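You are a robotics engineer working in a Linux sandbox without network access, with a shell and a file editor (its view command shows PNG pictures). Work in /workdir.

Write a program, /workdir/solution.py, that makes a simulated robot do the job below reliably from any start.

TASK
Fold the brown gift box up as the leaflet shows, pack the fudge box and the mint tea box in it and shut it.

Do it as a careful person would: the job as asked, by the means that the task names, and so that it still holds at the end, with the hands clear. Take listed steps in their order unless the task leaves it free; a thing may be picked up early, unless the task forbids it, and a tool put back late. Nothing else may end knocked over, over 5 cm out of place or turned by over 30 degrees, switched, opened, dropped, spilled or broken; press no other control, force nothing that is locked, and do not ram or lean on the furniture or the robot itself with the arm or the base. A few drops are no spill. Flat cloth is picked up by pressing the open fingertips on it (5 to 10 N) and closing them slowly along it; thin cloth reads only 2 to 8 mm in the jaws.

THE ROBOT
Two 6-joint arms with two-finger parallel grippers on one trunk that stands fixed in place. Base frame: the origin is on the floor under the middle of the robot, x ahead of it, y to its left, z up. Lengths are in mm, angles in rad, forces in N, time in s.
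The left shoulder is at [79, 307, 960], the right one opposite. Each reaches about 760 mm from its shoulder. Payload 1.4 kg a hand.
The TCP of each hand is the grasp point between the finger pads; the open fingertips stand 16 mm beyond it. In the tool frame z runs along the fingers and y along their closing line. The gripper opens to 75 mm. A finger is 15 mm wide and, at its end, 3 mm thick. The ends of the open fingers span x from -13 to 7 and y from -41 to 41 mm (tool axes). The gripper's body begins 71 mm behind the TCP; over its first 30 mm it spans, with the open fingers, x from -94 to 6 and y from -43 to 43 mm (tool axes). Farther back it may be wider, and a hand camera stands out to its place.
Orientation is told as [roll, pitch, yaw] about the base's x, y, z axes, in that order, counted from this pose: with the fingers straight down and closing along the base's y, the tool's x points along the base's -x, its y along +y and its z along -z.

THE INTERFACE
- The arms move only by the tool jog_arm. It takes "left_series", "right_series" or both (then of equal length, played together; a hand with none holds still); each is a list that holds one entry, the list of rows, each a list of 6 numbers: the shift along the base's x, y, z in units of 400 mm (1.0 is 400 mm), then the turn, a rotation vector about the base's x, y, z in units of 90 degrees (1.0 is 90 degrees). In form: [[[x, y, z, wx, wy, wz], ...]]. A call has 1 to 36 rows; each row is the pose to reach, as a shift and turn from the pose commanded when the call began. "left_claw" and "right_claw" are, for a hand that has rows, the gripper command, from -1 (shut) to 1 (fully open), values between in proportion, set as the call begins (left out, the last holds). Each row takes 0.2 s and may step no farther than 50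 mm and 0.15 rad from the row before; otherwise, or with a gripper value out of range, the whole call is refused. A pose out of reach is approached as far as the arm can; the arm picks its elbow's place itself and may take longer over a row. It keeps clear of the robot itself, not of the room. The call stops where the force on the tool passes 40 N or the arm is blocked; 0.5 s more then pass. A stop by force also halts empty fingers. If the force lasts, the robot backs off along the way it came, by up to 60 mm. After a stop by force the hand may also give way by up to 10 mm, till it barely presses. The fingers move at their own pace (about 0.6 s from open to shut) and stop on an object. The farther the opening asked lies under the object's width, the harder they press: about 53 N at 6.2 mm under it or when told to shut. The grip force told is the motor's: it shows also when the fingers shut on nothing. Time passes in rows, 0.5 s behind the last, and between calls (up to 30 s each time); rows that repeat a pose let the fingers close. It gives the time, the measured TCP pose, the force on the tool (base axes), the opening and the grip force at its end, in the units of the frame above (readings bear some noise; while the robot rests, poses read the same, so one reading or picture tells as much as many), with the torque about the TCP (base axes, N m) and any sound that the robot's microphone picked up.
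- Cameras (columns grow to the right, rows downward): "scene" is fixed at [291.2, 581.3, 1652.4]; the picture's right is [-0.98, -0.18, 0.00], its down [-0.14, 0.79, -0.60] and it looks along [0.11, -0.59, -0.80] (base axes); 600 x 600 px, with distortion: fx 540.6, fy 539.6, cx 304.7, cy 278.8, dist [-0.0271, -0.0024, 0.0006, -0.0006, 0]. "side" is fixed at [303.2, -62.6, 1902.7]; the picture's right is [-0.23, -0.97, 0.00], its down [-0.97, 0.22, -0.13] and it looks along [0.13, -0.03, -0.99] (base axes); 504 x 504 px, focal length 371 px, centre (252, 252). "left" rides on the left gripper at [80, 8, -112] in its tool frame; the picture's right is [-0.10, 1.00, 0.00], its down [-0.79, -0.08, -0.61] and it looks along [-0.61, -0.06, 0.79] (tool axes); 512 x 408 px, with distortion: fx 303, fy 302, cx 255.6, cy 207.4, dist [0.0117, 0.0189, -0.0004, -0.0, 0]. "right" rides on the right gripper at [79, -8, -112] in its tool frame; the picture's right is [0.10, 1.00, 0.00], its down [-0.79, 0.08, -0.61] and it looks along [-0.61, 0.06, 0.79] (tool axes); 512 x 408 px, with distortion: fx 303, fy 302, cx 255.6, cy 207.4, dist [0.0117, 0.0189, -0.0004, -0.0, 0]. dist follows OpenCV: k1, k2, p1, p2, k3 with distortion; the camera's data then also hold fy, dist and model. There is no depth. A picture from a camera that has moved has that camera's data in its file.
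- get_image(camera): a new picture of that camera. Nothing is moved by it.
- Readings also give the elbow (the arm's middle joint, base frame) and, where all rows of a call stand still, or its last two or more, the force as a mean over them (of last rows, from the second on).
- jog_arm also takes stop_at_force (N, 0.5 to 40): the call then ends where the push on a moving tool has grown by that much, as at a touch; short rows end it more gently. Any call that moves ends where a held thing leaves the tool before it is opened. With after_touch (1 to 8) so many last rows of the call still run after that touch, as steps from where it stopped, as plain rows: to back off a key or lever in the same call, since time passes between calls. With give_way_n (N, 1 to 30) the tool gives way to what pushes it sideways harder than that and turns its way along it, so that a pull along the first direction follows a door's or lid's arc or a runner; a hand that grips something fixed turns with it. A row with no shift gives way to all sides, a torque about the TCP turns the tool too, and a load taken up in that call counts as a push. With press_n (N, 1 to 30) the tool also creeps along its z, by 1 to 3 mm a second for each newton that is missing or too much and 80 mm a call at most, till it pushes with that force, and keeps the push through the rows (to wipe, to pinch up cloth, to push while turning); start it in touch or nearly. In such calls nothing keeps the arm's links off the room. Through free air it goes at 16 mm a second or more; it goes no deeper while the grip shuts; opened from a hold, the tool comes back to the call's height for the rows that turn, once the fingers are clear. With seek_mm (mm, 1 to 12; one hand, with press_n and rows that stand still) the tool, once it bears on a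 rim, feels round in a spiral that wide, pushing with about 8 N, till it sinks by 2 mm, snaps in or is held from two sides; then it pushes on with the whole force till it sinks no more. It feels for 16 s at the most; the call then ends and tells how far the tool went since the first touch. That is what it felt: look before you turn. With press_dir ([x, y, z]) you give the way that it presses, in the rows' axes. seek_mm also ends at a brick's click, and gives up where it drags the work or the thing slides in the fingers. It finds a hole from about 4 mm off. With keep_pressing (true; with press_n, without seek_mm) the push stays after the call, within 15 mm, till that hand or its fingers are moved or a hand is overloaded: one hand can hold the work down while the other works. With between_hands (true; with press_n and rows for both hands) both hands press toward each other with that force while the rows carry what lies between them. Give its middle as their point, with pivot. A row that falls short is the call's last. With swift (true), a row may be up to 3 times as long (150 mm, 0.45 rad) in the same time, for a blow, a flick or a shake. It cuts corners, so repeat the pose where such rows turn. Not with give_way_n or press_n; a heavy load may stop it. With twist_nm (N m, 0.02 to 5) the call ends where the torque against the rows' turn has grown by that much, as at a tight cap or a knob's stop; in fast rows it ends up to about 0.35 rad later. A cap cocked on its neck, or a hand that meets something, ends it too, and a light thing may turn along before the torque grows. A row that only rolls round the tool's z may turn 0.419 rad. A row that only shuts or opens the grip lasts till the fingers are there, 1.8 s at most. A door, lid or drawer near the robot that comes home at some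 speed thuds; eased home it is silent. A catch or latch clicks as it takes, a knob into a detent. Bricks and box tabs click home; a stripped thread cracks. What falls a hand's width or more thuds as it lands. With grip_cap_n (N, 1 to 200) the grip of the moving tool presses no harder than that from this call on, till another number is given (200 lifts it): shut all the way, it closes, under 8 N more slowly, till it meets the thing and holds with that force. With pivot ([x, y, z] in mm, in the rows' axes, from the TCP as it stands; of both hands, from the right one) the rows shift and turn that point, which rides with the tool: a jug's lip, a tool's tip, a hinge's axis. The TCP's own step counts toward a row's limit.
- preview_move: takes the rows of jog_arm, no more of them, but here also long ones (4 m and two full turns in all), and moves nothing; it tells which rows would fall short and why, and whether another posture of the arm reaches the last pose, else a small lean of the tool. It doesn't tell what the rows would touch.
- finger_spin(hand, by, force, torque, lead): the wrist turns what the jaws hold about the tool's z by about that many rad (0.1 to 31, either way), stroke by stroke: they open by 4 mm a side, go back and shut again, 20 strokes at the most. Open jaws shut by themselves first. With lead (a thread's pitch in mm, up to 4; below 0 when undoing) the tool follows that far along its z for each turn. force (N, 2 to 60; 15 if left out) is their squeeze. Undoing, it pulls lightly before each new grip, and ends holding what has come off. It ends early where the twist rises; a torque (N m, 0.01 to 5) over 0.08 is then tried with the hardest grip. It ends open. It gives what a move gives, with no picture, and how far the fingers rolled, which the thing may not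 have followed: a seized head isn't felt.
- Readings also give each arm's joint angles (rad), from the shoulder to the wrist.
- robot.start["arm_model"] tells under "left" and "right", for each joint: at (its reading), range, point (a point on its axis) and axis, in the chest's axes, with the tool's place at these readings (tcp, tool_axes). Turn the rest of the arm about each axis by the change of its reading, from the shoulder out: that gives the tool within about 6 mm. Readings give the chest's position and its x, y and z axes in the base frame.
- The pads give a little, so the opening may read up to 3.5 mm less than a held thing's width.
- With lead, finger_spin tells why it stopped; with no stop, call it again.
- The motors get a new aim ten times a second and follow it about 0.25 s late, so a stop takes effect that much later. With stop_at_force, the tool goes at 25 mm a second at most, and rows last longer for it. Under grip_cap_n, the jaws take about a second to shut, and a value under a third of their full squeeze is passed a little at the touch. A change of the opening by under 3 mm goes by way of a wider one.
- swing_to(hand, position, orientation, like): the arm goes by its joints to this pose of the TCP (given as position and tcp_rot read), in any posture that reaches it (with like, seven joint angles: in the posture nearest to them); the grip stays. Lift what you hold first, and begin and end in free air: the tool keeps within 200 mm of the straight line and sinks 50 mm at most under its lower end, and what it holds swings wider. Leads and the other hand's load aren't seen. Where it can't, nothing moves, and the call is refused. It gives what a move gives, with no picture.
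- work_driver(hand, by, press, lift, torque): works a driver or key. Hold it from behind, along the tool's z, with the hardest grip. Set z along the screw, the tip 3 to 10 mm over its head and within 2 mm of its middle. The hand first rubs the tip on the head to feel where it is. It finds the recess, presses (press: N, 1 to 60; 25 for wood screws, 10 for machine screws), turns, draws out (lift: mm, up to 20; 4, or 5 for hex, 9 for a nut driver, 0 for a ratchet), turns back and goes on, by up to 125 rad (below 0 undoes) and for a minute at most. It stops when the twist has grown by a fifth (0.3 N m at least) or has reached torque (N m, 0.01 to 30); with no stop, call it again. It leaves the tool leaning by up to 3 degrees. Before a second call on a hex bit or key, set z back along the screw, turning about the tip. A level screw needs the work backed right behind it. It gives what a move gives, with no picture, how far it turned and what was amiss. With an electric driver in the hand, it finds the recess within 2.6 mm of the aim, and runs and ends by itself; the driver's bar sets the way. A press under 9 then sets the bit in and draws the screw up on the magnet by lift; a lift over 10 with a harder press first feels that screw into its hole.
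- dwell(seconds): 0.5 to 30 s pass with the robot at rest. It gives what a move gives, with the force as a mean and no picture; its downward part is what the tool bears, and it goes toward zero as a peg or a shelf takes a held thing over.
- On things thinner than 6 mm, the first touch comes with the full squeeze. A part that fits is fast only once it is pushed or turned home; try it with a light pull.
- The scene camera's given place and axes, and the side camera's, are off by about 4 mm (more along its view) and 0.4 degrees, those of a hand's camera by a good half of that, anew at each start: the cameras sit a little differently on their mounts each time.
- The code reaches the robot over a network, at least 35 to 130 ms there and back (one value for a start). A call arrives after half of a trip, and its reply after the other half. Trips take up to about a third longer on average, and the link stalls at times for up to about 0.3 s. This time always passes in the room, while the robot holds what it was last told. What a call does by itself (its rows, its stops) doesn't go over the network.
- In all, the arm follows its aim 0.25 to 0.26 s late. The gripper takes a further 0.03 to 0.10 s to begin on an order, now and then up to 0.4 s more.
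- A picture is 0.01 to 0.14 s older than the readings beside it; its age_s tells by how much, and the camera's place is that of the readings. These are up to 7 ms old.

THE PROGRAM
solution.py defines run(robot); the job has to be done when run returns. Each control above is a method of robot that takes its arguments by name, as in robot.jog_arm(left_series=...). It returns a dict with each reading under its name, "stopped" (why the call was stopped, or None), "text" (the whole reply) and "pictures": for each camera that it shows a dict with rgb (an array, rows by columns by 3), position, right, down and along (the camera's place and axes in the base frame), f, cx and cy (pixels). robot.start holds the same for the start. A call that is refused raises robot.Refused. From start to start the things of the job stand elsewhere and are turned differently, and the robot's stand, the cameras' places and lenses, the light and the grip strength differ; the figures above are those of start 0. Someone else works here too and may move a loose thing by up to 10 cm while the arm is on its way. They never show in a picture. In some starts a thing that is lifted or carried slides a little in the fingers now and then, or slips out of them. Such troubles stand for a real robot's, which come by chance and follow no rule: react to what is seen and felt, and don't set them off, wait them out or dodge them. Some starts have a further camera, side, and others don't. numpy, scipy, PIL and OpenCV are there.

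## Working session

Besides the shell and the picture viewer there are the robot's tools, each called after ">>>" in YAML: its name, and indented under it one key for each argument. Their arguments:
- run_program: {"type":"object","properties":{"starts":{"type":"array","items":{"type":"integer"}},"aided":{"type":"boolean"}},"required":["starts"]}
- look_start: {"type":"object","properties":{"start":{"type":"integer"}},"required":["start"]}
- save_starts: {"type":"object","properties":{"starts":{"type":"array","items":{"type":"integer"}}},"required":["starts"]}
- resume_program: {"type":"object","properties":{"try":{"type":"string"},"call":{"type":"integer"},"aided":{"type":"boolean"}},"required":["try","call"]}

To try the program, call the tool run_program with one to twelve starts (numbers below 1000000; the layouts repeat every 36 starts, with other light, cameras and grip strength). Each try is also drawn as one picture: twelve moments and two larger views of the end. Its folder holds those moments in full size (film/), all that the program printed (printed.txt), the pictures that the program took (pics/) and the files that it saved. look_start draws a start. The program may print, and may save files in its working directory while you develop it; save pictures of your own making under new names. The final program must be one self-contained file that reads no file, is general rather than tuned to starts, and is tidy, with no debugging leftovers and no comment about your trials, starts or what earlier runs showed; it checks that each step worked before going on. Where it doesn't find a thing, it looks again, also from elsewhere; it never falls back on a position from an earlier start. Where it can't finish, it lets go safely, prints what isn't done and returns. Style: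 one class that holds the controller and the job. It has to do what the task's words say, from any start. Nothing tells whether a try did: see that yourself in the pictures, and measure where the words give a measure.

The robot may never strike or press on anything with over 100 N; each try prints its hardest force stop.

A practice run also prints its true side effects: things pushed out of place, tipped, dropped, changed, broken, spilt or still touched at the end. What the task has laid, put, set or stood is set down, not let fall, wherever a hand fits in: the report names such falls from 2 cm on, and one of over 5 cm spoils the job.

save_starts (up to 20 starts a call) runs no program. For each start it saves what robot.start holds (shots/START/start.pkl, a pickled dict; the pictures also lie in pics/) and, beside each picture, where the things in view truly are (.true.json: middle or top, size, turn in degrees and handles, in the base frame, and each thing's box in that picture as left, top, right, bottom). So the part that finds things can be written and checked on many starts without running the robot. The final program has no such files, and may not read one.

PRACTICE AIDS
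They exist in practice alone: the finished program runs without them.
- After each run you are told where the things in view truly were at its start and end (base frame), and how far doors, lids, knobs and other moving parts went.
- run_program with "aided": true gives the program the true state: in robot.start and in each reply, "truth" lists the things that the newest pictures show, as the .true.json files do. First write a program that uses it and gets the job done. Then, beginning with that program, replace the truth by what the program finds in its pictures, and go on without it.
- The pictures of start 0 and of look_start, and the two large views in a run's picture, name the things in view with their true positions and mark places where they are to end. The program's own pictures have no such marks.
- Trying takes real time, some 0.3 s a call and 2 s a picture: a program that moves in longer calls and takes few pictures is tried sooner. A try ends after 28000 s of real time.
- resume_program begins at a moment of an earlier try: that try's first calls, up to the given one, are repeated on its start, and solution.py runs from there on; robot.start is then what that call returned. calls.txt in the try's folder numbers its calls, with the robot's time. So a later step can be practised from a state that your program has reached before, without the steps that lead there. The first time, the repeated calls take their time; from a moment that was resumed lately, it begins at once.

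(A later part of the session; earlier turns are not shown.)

```bash
cd /workdir && ls && wc -l src/*.py tools/*.py && cat src/a_head.py src/b_arm.py
```

```text
exp
pics
runs
shots
solution.py
src
start0
tools
v
   157 src/a_head.py
   196 src/b_arm.py
   406 src/c_eye.py
    46 src/d_prep.py
   313 src/e_fold.py
   141 src/f_pack.py
    80 src/g_lid.py
   230 src/h_job.py
    26 tools/apex.py
    10 tools/build.py
   149 tools/chk.py
    28 tools/col.py
    11 tools/col2.py
    21 tools/common.py
    61 tools/dev.py
    79 tools/devtail.py
    66 tools/fitflat.py
    29 tools/hid.py
    29 tools/jid.py
    25 tools/model.py
    12 tools/ov.py
    29 tools/rect.py
    16 tools/seg.py
    13 tools/sheet.py
    22 tools/show.py
    21 tools/stiff.py
    12 tools/summ.py
    10 tools/t1.py
    13 tools/t2.py
     9 tools/t3.py
    11 tools/tops.py
    12 tools/tops2.py
    16 tools/wr.py
  2299 total
"""Folds a flat mailer box, packs two small boxes in it and shuts it.

The box's own frame has its origin on the table under the middle of the box's floor, u toward
the lid, v to the left and z up. Lengths are in mm, forces in N, hinge angles in degrees.
"""
import re
from contextlib import suppress
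from copy import copy
from types import SimpleNamespace

import cv2
import numpy as np
from scipy.ndimage import map_coordinates
from scipy.spatial.transform import Rotation

HANDS = ('left', 'right')
SIDE = {'left': 1, 'right': -1}
OTHER = {'left': 'right', 'right': 'left'}
TABLE = 740.0
TRUNK = (810.0, 855.0)  # the heights between which the plate under the shoulders lies
FINGERTIP = 16.0
OPEN = 75.0
DOWN = np.array([0.0, 0.0, -1.0])

# The arms: joints in use, their stiffness (N mm / rad), the lag that their friction causes, and
# the play and the share of flex that lie between the motors and the links.
JOINTS = [0, 1, 3, 4, 5, 6]
STIFFNESS = np.array([80e3, 80e3, 80e3, 10e3, 10e3, 10e3])
FRICTION = np.radians([0.4, 1.25, 0.9, 0.8, 0.6, 0.7])
PLAY = np.radians([0.13, 0.02, 0.02, 0.12, 0.12, 0.25])
FLEX = 0.07
# Spread of what the readings hide: joint offsets, sag, tool turn (degrees), tool and base shift.
HIDDEN = np.array([1, 1, 1, 2, 2, 2, 0.1, 1.5, 1.5, 2.5, 2.5, 0.5, 0.6, 0.6, 0.6, 2.5, 2.5, 2.5, 10, 10, 5])
# A finger's outline in the tool frame, from the fingertip: x, thickness, z.
FINGER = np.array([(7, 3, 0), (-8, 3, 0), (-42, 12, -40), (-66, 17, -57), (-94, 22, -66), (-94, 22, -87),
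                   (7, 22, -87)], float)
LID_HINGE = np.array([66.3, 0.0, 66.5])
THROAT = np.array([7.0, 0.0, -78.0])  # the bar that spans the fingers' roots
APEX = (5.0, 2.1)  # the corner of a fingertip that its camera sees: x, and y beyond the pad

# Places of the left hand over the table (x, y, height, then out, ahead, yaw as in tool) for the first looks.
SURVEY = [(380, 280, 240, 0, 4, -90), (300, 300, 260, 25, 25, -30), (420, 160, 260, 10, 18, -70)]
PARK = (380, 345, 190, 12, 8, -80)
CALIBRATION = [(300, 200, 230, 20, 10, 0), (300, 130, 130, 0, 25, 0), (340, 150, 130, 35, 0, 0),
               (330, 170, 150, 45, 20, 20), (390, 250, 120, 55, 10, 0), (370, 130, 150, 10, 10, 50),
               (430, 170, 140, 10, 10, -45), (380, 210, 110, 25, 0, -90), (400, 150, 170, 0, 0, -110),
               (320, 200, 190, 10, 0, -60)]

# Poses of the box (x, y, yaw): while its lid lies flat, while its sides are folded, and while it is shut.
FIRST_PLACES = np.array([(360, 40, 23), (355, 60, 30), (355, 95, 33)], float)
SIDES_PLACE = np.array([415.0, 0.0, 0.0])
LID_PLACE = np.array([400.0, 0.0, 0.0])
# Where the hands come low over the table beside the box: from and to x, from and to y.
LOW_WAYS = [(280, 490, 0, 375), (355, 435, -370, 0), (340, 480, -305, 0)]
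# Where a fingertip may press on the blank to slide it.
SPOTS = [(0, 190), (0, -190), (95, 130), (95, -130), (-95, 130), (-95, -130), (190, 115), (190, -115), (200, 0), (-90, 0)]

CELL = 5.0
MAP_X, MAP_Y = np.meshgrid(np.arange(0, 1050, CELL), np.arange(-700, 700, CELL), indexing='ij')


def vec(*values):
    return np.array(values, float)


def unit(v):
    return np.asarray(v, float) / np.linalg.norm(v)


def expm(w):
    return Rotation.from_rotvec(w).as_matrix()


def logm(matrix):
    return Rotation.from_matrix(matrix).as_rotvec()


def turn(axis, degrees):
    return expm(np.eye(3)['xyz'.index(axis)] * np.radians(degrees))


def cos(degrees):
    return np.cos(np.radians(degrees))


def sin(degrees):
    return np.sin(np.radians(degrees))


def tool(out=0, ahead=0, yaw=0):
    """A left hand's axes: fingers down, turned by yaw, then leaning back and out to its side."""
    return turn('x', -out) @ turn('y', -ahead) @ turn('z', yaw) @ np.diag([-1.0, 1.0, -1.0])


def blank_panels():
    """The blank's panels, parents first: name -> parent, point on the hinge, its axis, outline."""
    def both(half):
        return half + [(u, -v) for u, v in reversed(half)]

    panels = {
        'floor': (None, (0, 0), (1, 0), both([(-64, 103.3), (64, 103.3)])),
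        'front wall': ('floor', (-64, 0), (0, 1),
                       both([(-64, 100), (-128.7, 100), (-128.7, 11), (-121, 8), (-117.7, 1)])),
        'back wall': ('floor', (64, 0), (0, -1), both([(64, 100), (129, 100)])),
        'lid': ('back wall', (129, 0), (0, -1), both([(129, 92), (253.3, 92)])),
        'tuck flap': ('lid', (253.3, 0), (0, -1), both([(253.3, 88), (293, 88), (303, 85.3), (310.3, 78), (313, 68)])),
    }
    ear = [(126, 100), (124, 135), (111, 160), (70, 160), (67, 157), (67, 100)]
    for hand, s in SIDE.items():
        for name, parent, hinge, outline in (
                ('front ear', 'front wall', 99.9, [(-u, v) for u, v in ear]),
                ('back ear', 'back wall', 99.9, ear),
                ('outer wall', 'floor', 103.3, [(-65, 103.3), (-65, 168.3), (65, 168.3), (65, 103.3)]),
                ('wall top', hand + ' outer wall', 168.3, [(-62, 168.3), (-62, 175), (62, 175), (62, 168.3)]),
                ('inner wall', hand + ' wall top', 175,
                 [(-62, 175), (-58, 238), (-46, 238), (-44, 241), (-24, 241), (-22, 238), (22, 238), (24, 241),
                  (44, 241), (46, 238), (58, 238), (62, 175)]),
                ('lid wing', 'lid', 92.1,
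                 [(130, 92), (133, 103), (141, 118), (155, 131), (184, 148), (227, 148), (247, 92)])):
            panels[f'{hand} {name}'] = (parent, (0, s * hinge), (s, 0), [(u, s * v) for u, v in outline])
    return panels


PANELS = blank_panels()
LEAFLET = (420, 193, 275)
ITEMS = {'fudge box': (110, 52, 20), 'mint tea box': (100, 55, 20)}
CORNERS = np.array([(x, y, z) for x in (-0.5, 0.5) for y in (-0.5, 0.5) for z in (0, 1)])


class GiftBoxPacker:
    """Drives the two arms, reads the cameras and does the job step by step."""

    def __init__(self, robot):
        self.robot = robot
        self.reading = robot.start
        self.fixed = {name: np.zeros(6) for name in robot.start['pictures'] if name not in HANDS}
        self.tones = {}
        self.arms = {}
        for hand in HANDS:
            model, chest = robot.start['arm_model'][hand], np.array(robot.start['chest position'])
            axis = np.array(model['axis'])[JOINTS]
            axes = Rotation.from_matrix(np.array(model['tool_axes']).T).as_matrix()
            self.arms[hand] = SimpleNamespace(
                zero=np.array(model['at'])[JOINTS], limits=np.array(model['range'])[JOINTS],
                point=np.array(model['point'])[JOINTS] + chest, axis=axis / np.linalg.norm(axis, axis=1)[:, None],
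                tip=np.array(model['tcp']) + chest + FINGERTIP * axes[:, 2], axes=axes,
                errors=np.zeros(len(HIDDEN)), doubt=np.diag(HIDDEN ** 2.0), camera_shift=np.zeros(3),
                lag=np.zeros(6), rise=0.0, bears=np.zeros(3))
            self.forget_command(hand)
        self.unsure = False
        self.clicks = 0
        self.box = np.zeros(3)
        self.angles = dict.fromkeys(PANELS, 0.0)
        self.table = None
        self.leaflet = None
        self.items = {}

    # ------------------------------------------------------------------ the arms

    def motors(self, hand):
        return np.array(self.reading[hand + '_joint angles'])[JOINTS]

    def joints(self, hand):
        return self.motors(hand) - self.arms[hand].lag

    def gap(self, hand):
        return self.reading[hand + '_finger_gap']

    def forget_command(self, hand):
        """At the start and after a stop the robot is commanded to where it stands."""
        arm = self.arms[hand]
        axes = Rotation.from_euler('xyz', self.reading[hand + '_tcp_rot']).as_matrix() @ tool()
        arm.sent = np.array(self.reading[hand + '_position']), axes
        arm.aim, arm.heading, arm.side, arm.push = self.joints(hand), np.zeros(6), np.zeros(6), np.zeros(3)

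    def chain(self, hand, q):
        """The fingertip, the tool's axes and the joints' axes and points, as the readings have them."""
        arm = self.arms[hand]
        rotation, shift, axis, point = np.eye(3), np.zeros(3), [], []
        for own_axis, own_point, step in zip(arm.axis, arm.point, expm(arm.axis * (q - arm.zero)[:, None])):
            axis.append(rotation @ own_axis)
            point.append(rotation @ own_point + shift)
            shift = shift + rotation @ (own_point - step @ own_point)
            rotation = rotation @ step
        return rotation @ arm.tip + shift, rotation @ arm.axes, np.array(axis), np.array(point)

    def error_model(self, hand, q):
        """Also the Jacobian, and how each hidden error shifts and turns the fingertip."""
        tip, axes, axis, point = self.chain(hand, q)
        jacobian = np.r_[np.cross(axis, tip - point).T, axis.T]
        load = np.cross(axis, tip + axes @ vec(-44, 0, -126) - point)[:, 2] / 300
        none, degree = np.zeros((3, 3)), np.radians(1)
        effect = np.c_[degree * jacobian, degree * jacobian * load, np.r_[none, degree * axes], np.r_[axes, none],
                       np.r_[np.eye(3), none]]
        return tip, axes, jacobian, effect

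    def true_pose(self, hand, q=None):
        tip, axes, jacobian, effect = self.error_model(hand, self.joints(hand) if q is None else q)
        error = effect @ self.arms[hand].errors
        return tip + error[:3], expm(error[3:]) @ axes, jacobian

    def solve(self, hand, tip, axes, q):
        """Joint angles near q that bring the true fingertip to this pose, or None."""
        scale = vec(300, 300, 300, 1, 1, 1)
        for _ in range(60):
            now, now_axes, jacobian = self.true_pose(hand, q)
            miss = np.r_[tip - now, logm(axes @ now_axes.T)] / scale
            if np.abs(miss).max() < 4e-4:
                limits = self.arms[hand].limits
                return q if min((q - limits[:, 0]).min(), (limits[:, 1] - q).min()) > 0.025 else None
            jacobian = jacobian / scale[:, None]
            step = jacobian.T @ np.linalg.solve(jacobian @ jacobian.T + 1e-4 * np.eye(6), miss)
            q = q + step * min(1, 0.4 / np.abs(step).max())
        return None

    def posture(self, hand, tip, axes):
        """Joint angles for a pose, with the elbow up, whatever the arm's present ones are."""
        arm = self.arms[hand]
        wrist = tip + axes @ vec(-44, 0, -182) - arm.point[0]
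        bearing = np.arctan2(wrist[1], wrist[0]) * np.sign(arm.axis[0, 2])
        for roll in (0, -1.3, 1.3):
            q = self.solve(hand, tip, axes, vec(bearing, 0.6, 1.6, 0.6, 1.57, roll))
            if q is not None:
                return q
        return None

    def move(self, ways, step=30.0, gaps=None, rest=0, **options):
        """Takes each hand along its way: poses of (fingertip, axes, push that it exerts there).

        A hand that holds the box down meanwhile leans against the other hand's sideways push.
        """
        ways = {hand: way if isinstance(way, list) else [way] for hand, way in ways.items()}
        last = {hand: self.true_pose(hand, self.arms[hand].aim)[:2] + (self.arms[hand].push,) for hand in ways}
        paths = {hand: [] for hand in ways}
        for i in range(max(map(len, ways.values()))):
            goal = {hand: way[min(i, len(way) - 1)] for hand, way in ways.items()}
            change = {hand: (goal[hand][0] - tip, logm(goal[hand][1] @ axes.T), goal[hand][2] - push)
                      for hand, (tip, axes, push) in last.items()}
            count = max(int(np.linalg.norm(part) / size + 0.95) for parts in change.values()
                        for part, size in zip(parts, (step, min(0.12, step / 100), 4))) or 1
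            for hand, (tip, axes, push) in last.items():
                shift, spin, more = change[hand]
                for share in np.arange(1, count + 1) / count:
                    q = self.solve(hand, tip + share * shift, expm(share * spin) @ axes,
                                   paths[hand][-1][0] if paths[hand] else self.arms[hand].aim)
                    if q is None:
                        raise RuntimeError(f'the {hand} arm cannot reach {(tip + share * shift).round()}')
                    paths[hand].append((q, push + share * more))
            last = goal
        for hand in list(paths):
            holder = self.arms[OTHER[hand]]
            if OTHER[hand] not in paths and holder.push[2] < -10:
                paths[OTHER[hand]] = [(holder.aim, np.r_[-0.7 * push[:2], holder.push[2]]) for _, push in paths[hand]]
        self.play({hand: path + path[-1:] * rest for hand, path in paths.items()}, gaps, **options)

    def swing(self, goals, gaps=None):
        """Takes each hand to its pose through free air, by its joints."""
        ends = {hand: self.posture(hand, *goal[:2]) for hand, goal in goals.items()}
        for hand, q in ends.items():
            if q is None:
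                raise RuntimeError(f'the {hand} arm cannot reach {goals[hand][0].round()}')
        count = int(max(np.abs(q - self.arms[hand].aim).max() for hand, q in ends.items()) / 0.1) + 2
        shares = (1 - np.cos(np.linspace(0, np.pi, count + 1)[1:])) / 2
        self.play({hand: [(self.arms[hand].aim + share * (q - self.arms[hand].aim), np.zeros(3)) for share in shares]
                   for hand, q in ends.items()}, gaps)

    def grip(self, gaps, rows=3, **options):
        self.play({hand: [(self.arms[hand].aim, self.arms[hand].push)] * rows for hand in gaps}, gaps, **options)

    def wait(self, seconds):
        self.reading = self.robot.dwell(seconds=seconds)

    def renew_command(self):
        """After a stop the commanded poses are unsure: commands both hands, in free air, to where they are."""
        for hand in HANDS if self.unsure else ():
            self.forget_command(hand)
            self.reading = self.robot.swing_to(
                hand=hand, position=list(self.reading[hand + '_position']),
                orientation=list(self.reading[hand + '_tcp_rot']), like=list(self.reading[hand + '_joint angles']))
        self.unsure = False

    def play(self, paths, gaps=None, firm=True, tries=4, **options):
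        """Plays joint paths, aiming beyond them by what the joints' friction and the push take away.

        A jolt, or card that slips between the fingers, ends a call; the rest of the paths is then played anew.
        """
        count = len(next(iter(paths.values())))
        poses = {hand: [self.arms[hand].sent] * (count + 1) for hand in HANDS}
        for hand, path in paths.items():
            arm, anchor = self.arms[hand], self.joints(hand)
            for i, (q, push) in enumerate(path):
                moves = np.abs(q - anchor) > np.radians(0.12)
                arm.heading = np.where(moves, np.sign(q - anchor), arm.heading / 2)
                anchor, arm.side = np.where(moves, q, anchor), np.where(moves, arm.heading, arm.side)
                _, axes, jacobian = self.true_pose(hand, q)
                give = np.r_[push, np.cross(axes @ arm.bears, push)] @ jacobian / STIFFNESS
                arm.lag = arm.side * PLAY + FLEX * give
                tip, axes = self.chain(hand, q + arm.lag + arm.heading * FRICTION + give)[:2]
                poses[hand][i + 1] = tip - FINGERTIP * axes[:, 2], axes
                arm.aim, arm.push = q, push
        rows, sources = {hand: [] for hand in HANDS}, []
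        for i in range(count):
            change = {hand: (way[i + 1][0] - way[i][0], logm(way[i + 1][1] @ way[i][1].T))
                      for hand, way in poses.items()}
            parts = 1 + int(max(max(np.linalg.norm(shift) / 48, np.linalg.norm(spin) / 0.145)
                                for shift, spin in change.values()))
            sources += [i] * parts
            for hand, (shift, spin) in change.items():
                rows[hand] += [(poses[hand][i][0] + share * shift, expm(share * spin) @ poses[hand][i][1])
                               for share in np.arange(1, parts + 1) / parts]
        for hand, gap in (gaps or {}).items():
            options[hand + '_claw'] = float(np.clip(2 * gap / OPEN - 1, -1, 1))
        for first in range(0, len(sources), 36):
            series = {}
            for hand, arm in self.arms.items():
                batch = rows[hand][first:first + 36]
                series[hand + '_series'] = [[np.r_[(place - arm.sent[0]) / 400,
                                                   logm(axes @ arm.sent[1].T) / (np.pi / 2)].tolist()
                                             for place, axes in batch]]
                arm.sent = batch[-1]
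            self.reading = self.robot.jog_arm(**series, **options)
            self.clicks += self.reading['text'].count('click')
            reason = self.reading['stopped'] or ('out of reach' if 'out of reach' in self.reading['text'] else None)
            if not reason:
                continue
            whole = {hand: paths.get(hand, [(arm.aim, arm.push)] * count) for hand, arm in self.arms.items()}
            for hand in HANDS:
                self.forget_command(hand)
            self.unsure = True
            if not firm:
                return
            row = re.search(r'row (\d+).*(left the tool|force on the tool|blocked)', reason)
            done = sources[min(first + int(row[1]), len(sources) - 1)] if row else 0
            astray = max(np.linalg.norm(self.true_pose(hand)[0] - self.true_pose(hand, path[done][0])[0])
                         for hand, path in whole.items())
            if not row or astray > 35 or tries == 1:
                raise RuntimeError(f'the arms stopped: {reason}')
            ease = 0.75 if row[2] == 'blocked' else 1.0
            return self.play({hand: [(q, ease * push) for q, push in path[done:]] for hand, path in whole.items()},
                             tries=tries - 1, **options)

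    def at(self, hand, tip, axes, push=(0, 0, 0), box=None):
        """A pose that is told in the box's frame for the left hand; the right hand's is its mirror image."""
        x, y, yaw = self.box if box is None else box
        mirror = np.diag([1.0, SIDE[hand], 1.0])
        frame = turn('z', yaw) @ mirror
        return vec(x, y, TABLE + self.arms[hand].rise) + frame @ tip, frame @ axes @ mirror, frame @ push

    def place_of(self, hand):
        """Where the fingertip is in the box's frame, told as for the left hand."""
        origin, _, _ = self.at(hand, (0, 0, 0), np.eye(3))
        return turn('z', -self.box[2]) @ (self.true_pose(hand)[0] - origin) * vec(1, SIDE[hand], 1)
```

```bash
cd /workdir && cat src/e_fold.py
```

```text
    # ------------------------------------------------------------------ holding and moving the box

    def touch(self, hand, point, axes, way, push=(0, 0, 0), gap=0.0, box=None):
        """The pose in which the fingers' end, coming along this way, just meets a point."""
        corners = np.array([(x, s * (gap / 2 + 3), 0) for x in (-8, 6) for s in (1, -1)]) @ axes.T
        weights = np.exp(corners @ unit(way) / 1.5)
        return self.at(hand, point - weights @ corners / weights.sum(), axes, push, box)

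    def pad(self, hand, point, axes, finger, push=(0, 0, 0), gap=OPEN):
        """The pose in which the end of one finger's pad is at a point; finger is 1 or -1 along the tool's y."""
        return self.at(hand, point - axes[:, 1] * finger * gap / 2, axes, push)

    def hold(self, hand, spot, axes, force=20.0, above=60):
        """Sets a shut hand on the card from above and leaves it pressing there."""
        def pose(height, push=0.0):
            return self.touch(hand, vec(*spot, 3) - axes[:, 2] * (height - 3), axes, DOWN, push * DOWN)

        self.move({hand: [pose(above), pose(12)]}, gaps={hand: 0})
        self.move({hand: [pose(3), pose(3, force)]}, step=5)

    def feel_table(self, hand, pose):
        """Goes to a pose in which a finger should just touch the table, presses lightly and learns where it does."""
        tip, axes, _ = pose
        self.move({hand: [(tip + (0, 0, 10), axes, np.zeros(3)), pose, (tip, axes, 6 * DOWN)]}, step=12, rest=1)
        self.arms[hand].rise += np.clip(self.true_pose(hand)[0][2] - tip[2], -8, 8)
        self.trace(f'felt {self.arms[hand].rise:.1f}')

    def check_card(self, hand):
        if not 0.8 < self.gap(hand) < 8:
            raise RuntimeError(f'the {hand} hand has no card between its fingers')

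    def lift(self, hand, height=60, **options):
        """Takes a hand straight up."""
        tip, axes, _ = self.true_pose(hand, self.arms[hand].aim)
        self.move({hand: [(tip, axes, np.zeros(3)), (tip + (0, 0, height), axes, np.zeros(3))]}, **options)

    def drag(self, goal, force=7.0, above=60):
        """Slides the blank to a new pose under two fingertips."""
        def pose(hand, spot, box, height=3.0, push=0.0):
            point = turn('z', box[2]) @ vec(*spot, height) + (*box[:2], 0)
            return self.touch(hand, point * (1, SIDE[hand], 1), tool(22, 8, -75), DOWN, push * DOWN, box=np.zeros(3))

        def cost(hand, spot):
            x, y, _ = middle = (self.box + goal) / 2
            room = min(20, *(self.room(hand, pose(hand, spot, box)) for box in (self.box, goal)))
            return np.linalg.norm(pose(hand, spot, middle)[0][:2] - (max(x, 350), y + SIDE[hand] * 220)) - 8 * room

        def poses(*where):
            return {hand: pose(hand, spots[hand], *where) for hand in HANDS}

        def ways(*stages):
            return {hand: [stage[hand] for stage in stages] for hand in HANDS}

        flat = SPOTS[:2] if any(self.angles.values()) else SPOTS
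        spots = {hand: min(flat, key=lambda spot: cost(hand, spot)) for hand in HANDS}
        self.move(ways(poses(self.box, above), poses(self.box, 12)), gaps=dict.fromkeys(HANDS, 0))
        self.move(ways(poses(self.box, 3), poses(self.box, 3, force)), step=5)
        stages = []
        for before, box in zip(np.linspace(self.box, goal, 7), np.linspace(self.box, goal, 7)[1:]):
            start, stage = poses(before, 3), poses(box, 3, force)
            stages.append({hand: (tip, axes, push + 0.4 * force * (tip - start[hand][0]) / (np.linalg.norm(tip - start[hand][0]) + 1))
                           for hand, (tip, axes, push) in stage.items()})
        self.move(ways(*stages), step=12)
        for _ in range(3):
            misses = {hand: (tip - self.true_pose(hand)[0]) * (1, 1, 0) for hand, (tip, _, _) in stages[-1].items()}
            self.trace('drag')
            if max(map(np.linalg.norm, misses.values())) < 4:
                break
            self.move({hand: (self.true_pose(hand, self.arms[hand].aim)[0] + misses[hand], *stages[-1][hand][1:])
                       for hand in HANDS}, step=8, rest=1)
        self.move(ways(poses(goal, 3, force), poses(goal, 3), poses(goal, 15), poses(goal, above)), step=15)
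        self.box = np.array(goal, float)

    # ------------------------------------------------------------------ folding

    def trace(self, tag):
        pass

    def pinch_up(self, hand, hinge, edge, axes, angle=50, press=21.0, above=60):
        """Pinches a flat flap between its hinge and its free edge and rocks the hand, which bends the flap up."""
        hinge, edge = vec(*hinge, 3), vec(*edge, 3)
        along, width = unit(edge - hinge), np.linalg.norm(edge - hinge)
        foot = edge - (OPEN - 6) * along

        def pose(degrees, height=0.0, force=0.0, gap=OPEN):
            rock = expm(np.cross(along, -DOWN) * np.radians(degrees - tilt))
            return self.at(hand, foot + rock @ along * gap / 2 - height * DOWN, rock @ axes, force * DOWN)

        for tilt in (2.0, 2.8, 1.0, 2.0, 3.3, 0.3):
            self.move({hand: [pose(0, above), pose(0, 35)]}, gaps={hand: OPEN}, grip_cap_n=200)
            self.measure(by=hand)
            self.move({hand: [pose(0, 10), pose(0, 5), pose(0), pose(0, 0, press)]}, step=8, rest=1)
            self.grip({hand: 0}, rows=5, grip_cap_n=14)
            gap = self.gap(hand)
            self.trace('pinched')
            if gap > width - 4:
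                self.move({hand: [pose(degrees, 0, press, gap) for degrees in np.linspace(0, angle, 9)[1:]]},
                          step=8, firm=False)
                self.trace('rocked')
            if self.gap(hand) > width - 8 and gap > width - 4:
                self.move({hand: [pose(angle, 0, 4), pose(angle - 6, 0, 2), pose(angle - 12, 8), pose(angle - 25, above)]},
                          step=15, gaps={hand: OPEN}, grip_cap_n=200)
                self.renew_command()
                return
            self.lift(hand, 25, gaps={hand: self.gap(hand) + 4})
            self.renew_command()
        raise RuntimeError('a flap could not be lifted')

    def fold_front_wall(self):
        def pose(angle, pushing=True, offset=(0, 0, 0)):
            fold = turn('y', angle)
            radius = np.interp(angle, (20, 45, 70, 90), (61, 55, 52, 44))
            sink = np.interp(angle, (20, 45, 70, 85), (15, 10, 4, 0))
            force = np.interp(angle, (20, 50, 135, 146), (3.5, 4.5, 7, 10)) * pushing
            way = turn('y', max(angle, np.interp(angle, (20, 40), (90, 70))))[:, 2]
            return self.touch('right', vec(-64, 55, 1.5) + fold @ vec(-radius, 0, -1.5 - sink) + offset,
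                              tool(28, np.interp(angle, (40, 130), (5, 25)), -90), way, force * way)

        holding = tool(33, -5, -90)
        self.move({'right': pose(20, False, (-12, 0, 90)), 'left': self.at('left', (38, 85, 80), holding)},
                  gaps=dict.fromkeys(HANDS, 0))
        self.hold('left', (38, 35), holding, 18)
        self.measure('front wall', by='right')
        start = np.clip(self.angles['front wall'], 20, 45)
        self.move({'right': [pose(start, False, (-12, 0, z)) for z in (40, 0)]})
        for angles in ([start], np.linspace(start, 55, 5)[1:], (65, 75, 90), (100, 110, 120, 130, 138, 146)):
            self.move({'right': [pose(angle) for angle in angles]}, step=8, rest=1)
            self.trace(angles[-1])
        self.wait(6)
        self.move({'right': [pose(angle, False) for angle in (120, 100, 80, 70)] + [pose(70, False, (0, 0, 70))]}, step=15)
        self.angles['front wall'] = 86
        self.lift('left', 90)

    def fold_back_wall(self):
        def gripping(angle, out=0.0, slant=26):
            fold = turn('y', -angle)
            ear = fold @ turn('x', np.interp(angle, (35, 70, 115, 160), (8, 0, 0, -22)))
            axes = ear @ turn('z', -slant) @ tool(90)
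            return self.at('left', vec(64, 100, 1.5) + ear @ vec(42, 40 + out, 0), axes)

        def under(back, height):
            axes = turn('z', -26) @ turn('y', 4) @ tool(62)
            return self.pad('left', vec(104 + back * sin(26), 140 + back * cos(26), height), axes, 1, gap=44)

        holding = tool(30, 10, -90)
        self.swing({'left': under(45, 60)}, {'left': 44})
        self.move({'right': self.at('right', (0, 100, 100), holding)}, gaps={'right': 0})
        self.hold('right', (15, 45), holding, 12)
        self.measure('back wall', 'left back ear')
        self.feel_table('left', under(42, 2.5))
        self.move({'left': [under(42, 9), under(30, 7.5), under(0, 8)]}, step=12)
        self.trace(14)
        self.move({'left': gripping(35)}, step=12, rest=3, gaps={'left': 0})
        self.trace(35)
        self.check_card('left')
        self.park('right')
        start, goal = self.box.copy(), vec(410, -45, 7)
        for angles in ((45, 55, 65, 75, 85, 95), (105, 115, 125), (135, 145, 152, 160)):
            way = []
            for angle in angles:
                self.box = start + np.clip((angle - 65) / 60, 0, 1) * (goal - start)
                way.append(gripping(angle))
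            self.move({'left': way}, step=12, rest=1)
            self.trace(angle)
        self.wait(6)
        start, goal, way = self.box.copy(), vec(390, 0, 0), []
        for angle in (145, 130, 110, 95, 88):
            self.box = start + np.clip((140 - angle) / 45, 0, 1) * (goal - start)
            way.append(gripping(angle))
        self.move({'left': way}, step=15)
        self.angles['back wall'] = 86
        self.grip({'left': 42})
        self.move({'left': [gripping(88, 30, 28), gripping(88, 60, 45)]})
        self.trace(75)

    def hold_front_wall(self, hand, place):
        """Grips the front wall from above, slides the box to this place and holds it down there."""
        axes = tool(33, 0, -90)

        def pose(back, press=0.0):
            return self.at(hand, vec(-65, 45, 35) - axes[:, 2] * back, axes, press * DOWN)

        self.move({hand: [pose(110), pose(55)]}, gaps={hand: 56})
        self.move({hand: pose(0)}, step=15)
        self.grip({hand: 0}, rows=4)
        self.check_card(hand)
        self.box = np.array(place, float)
        self.move({hand: [pose(0), pose(0, 11)]}, step=10)
        self.trace('held')

    def hold_back_ear(self, hand):
        """Grips a folded back ear lightly and presses it down on the floor, which stands the back wall upright."""
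        def pose(wall, back=0.0, press=0.0):
            axes = tool(-2, 0.75 * wall - 37, 0)
            return self.at(hand, vec(64, 100, 1.5) + turn('y', -wall) @ vec(37, 0, 48) - axes[:, 2] * back, axes, press * DOWN)

        self.move({hand: [pose(70, 100), pose(70, 50)]}, gaps={hand: 50})
        self.move({hand: pose(70)}, step=15)
        self.grip({hand: 0.6}, rows=4)
        self.trace('ear gripped')
        self.move({hand: [pose(82, 0, 2), pose(91, 0, 4), pose(91, 0, 16)]}, step=6, rest=1)
        self.trace('ear held')

    def let_go(self, hand, gap=45):
        """Ends a hand's push, opens it and draws it back along its fingers."""
        tip, axes, _ = self.true_pose(hand, self.arms[hand].aim)
        self.move({hand: (tip, axes, np.zeros(3))})
        self.grip({hand: gap}, rows=2)
        self.move({hand: (tip - 80 * axes[:, 2], axes, np.zeros(3))}, step=20)

    def sweep(self, hand, hinge, leans, force, far):
        """Sweeps a flap far inward about an upright hinge with a shut hand, so that it comes to rest square."""
        s = np.sign(hinge[0])

        def pose(angle, pushing=True, offset=(0, 0, 0)):
            axes = tool(*(np.interp(angle, (0, 90, 150), row) for row in leans))
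            way = vec(-s * cos(angle), -sin(angle), 0)
            point = hinge + 44 * vec(-s * sin(angle), cos(angle), 0) - 1.5 * way + offset
            point[2] = min(point[2], 160)
            return self.touch(hand, point, axes, way, pushing * np.interp(angle, (0, 150), (0, force)) * way)

        self.move({hand: [pose(-50, False, (0, 70, 90)), pose(-50, False, (0, 45, 25))]}, gaps={hand: 0})
        self.move({hand: [pose(angle) for angle in (-50, -25, 0, 25, 50, 75)]}, step=12)
        self.trace('half')
        self.move({hand: [pose(angle) for angle in np.linspace(95, far, 4)]}, step=10, rest=1)
        self.trace('far')
        self.wait(5)
        self.move({hand: [pose(angle, False) for angle in (125, 95, 65)] + [pose(65, False, (0, 50, 70))]}, step=15)
        self.trace('left')

    def fold_ear(self, hand, wall):
        if wall == 'back':
            self.sweep(hand, vec(65, 100, 24), ((45, 45, 45), (30, 33, 35), (20, 20, 34)), 2.2, 152)
        else:
            self.sweep(hand, vec(-65, 100, 24), ((28, 40, 42), (20, 12, -5), (-90, -85, -75)), 2.2, 152)
        self.angles[f'{hand} {wall} ear'] = 90

    def side_point(self, outer, roll, reach):
        """A point on the inner wall's outside, and the way into the card there; roll is the turn from the outer wall."""
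        top, inner = outer + roll / 4, outer + roll
        way = vec(0, -sin(inner), cos(inner))
        return vec(0, 103.3 + 65 * cos(outer) + 6.7 * cos(top) + reach * cos(inner),
                   1.5 + 65 * sin(outer) + 6.7 * sin(top) + reach * sin(inner)) - 1.5 * way, way

    def raise_side(self, hand):
        """Stands a side's outer wall up."""
        def pose(radius, angle, out, force=0.0):
            way = vec(0, -sin(angle), cos(angle))
            point = vec(0, 103.3 + radius * cos(angle), 1.5 + radius * sin(angle)) - 1.5 * way
            return self.touch(hand, point, tool(out, 25, 0), way, force * way)

        def low(v, z, out=55):
            return self.touch(hand, vec(0, v, z), tool(out, 25, 0), DOWN)

        self.move({hand: [low(265, 50), low(262, 25)]}, gaps={hand: 0})
        self.measure(hand + ' inner wall', by=hand)
        self.feel_table(hand, low(258, 0))
        self.move({hand: [low(258, 7), low(245, 6), low(222, 6)]}, step=10)
        self.move({hand: [pose(118, 10, 55), pose(117, 20, 55, 1), pose(115, 35, 52, 1), pose(113, 50, 48, 1),
                          pose(111, 62, 45, 1), pose(109, 74, 42, 1)]}, step=12, rest=4)
        self.trace('lifted')
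        self.move({hand: [pose(110, 50, 48), pose(110, 28, 55), pose(100, 14, 55), pose(76, 16, 55)]}, step=15, rest=1)
        self.trace('deep')
        self.move({hand: [pose(74, angle, 58 - angle / 5, 0.5 + angle / 60) for angle in (25, 40, 55, 70, 85, 98)]}, step=10, rest=1)
        self.trace('up')
        self.wait(5)
        self.move({hand: [pose(74, angle, 58 - angle / 5) for angle in (80, 60, 45)] + [pose(115, 48, 40)]}, step=20)
        self.trace('rests')
        self.angles[hand + ' outer wall'] = 58

    def roll_side(self, hand):
        """Rolls the inner wall over with one finger while the other backs the outer wall, and presses it home."""
        def pose(outer, roll, out, gap, back=0.0):
            point, way = self.side_point(outer, roll, 47)
            axes = tool(out, np.interp(roll, (60, 150), (28, 45)), 0)
            return self.pad(hand, point + (15, 0, 0) - (back + np.interp(roll, (30, 100), (3, 0))) * way, axes, -1, gap=gap)

        names = [f'{hand} {name}' for name in ('outer wall', 'inner wall')]
        self.measure(*names, by=hand)
        outer, roll = (self.angles[name] for name in names)
        self.move({hand: pose(outer, roll, 38, OPEN, 20)}, gaps={hand: OPEN})
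        self.move({hand: [pose(outer, roll, 38, OPEN), pose(90, max(roll, 35), 32, OPEN), pose(92, max(roll, 60), 30, OPEN)]}, step=10)
        self.trace('roll 60')
        for roll, out, gap in ((90, 26, 66), (120, 10, 50), (150, 0, 32), (170, 0, 17)):
            self.move({hand: [pose(90, roll - 12, out + 4, gap), pose(90, roll, out, gap)]}, step=8, gaps={hand: gap}, rest=1)
            self.trace(f'roll {roll}')

    def press_home(self, hand):
        """Presses a rolled side wall down with the gripper's throat, squeezing it lightly, till its tabs click in."""
        def astride(top, press=0.0):
            axes = tool(0, 45, 0)
            return self.at(hand, vec(-32, 100, top) - axes @ THROAT, axes, press * DOWN)

        self.clicks = 0
        self.move({hand: astride(76)}, gaps={hand: 9.3}, rest=2)
        self.box[1] += SIDE[hand] * (self.place_of(hand)[1] - 100)
        self.trace('loose')
        self.arms[hand].bears = THROAT
        for press, gap in ((16, 9.3), (26, 9.3), (32, 9.3), (32, 8.6), (35, 8.0), (37, 9.3)):
            self.move({hand: astride(69, press)}, step=4, gaps={hand: gap}, rest=4)
            self.trace(f'press {press} {gap}')
            if self.clicks >= 2:
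                break
        self.move({hand: astride(69)})
        self.arms[hand].bears = np.zeros(3)
        self.grip({hand: 30})
        self.lift(hand, 80)
        if self.clicks < 2:
            raise RuntimeError('its tabs did not click home')
        self.angles.update({'back wall': 88, 'front wall': 88, f'{hand} outer wall': 90, f'{hand} wall top': 80,
                            f'{hand} inner wall': 100})
        self.trace('free')
```

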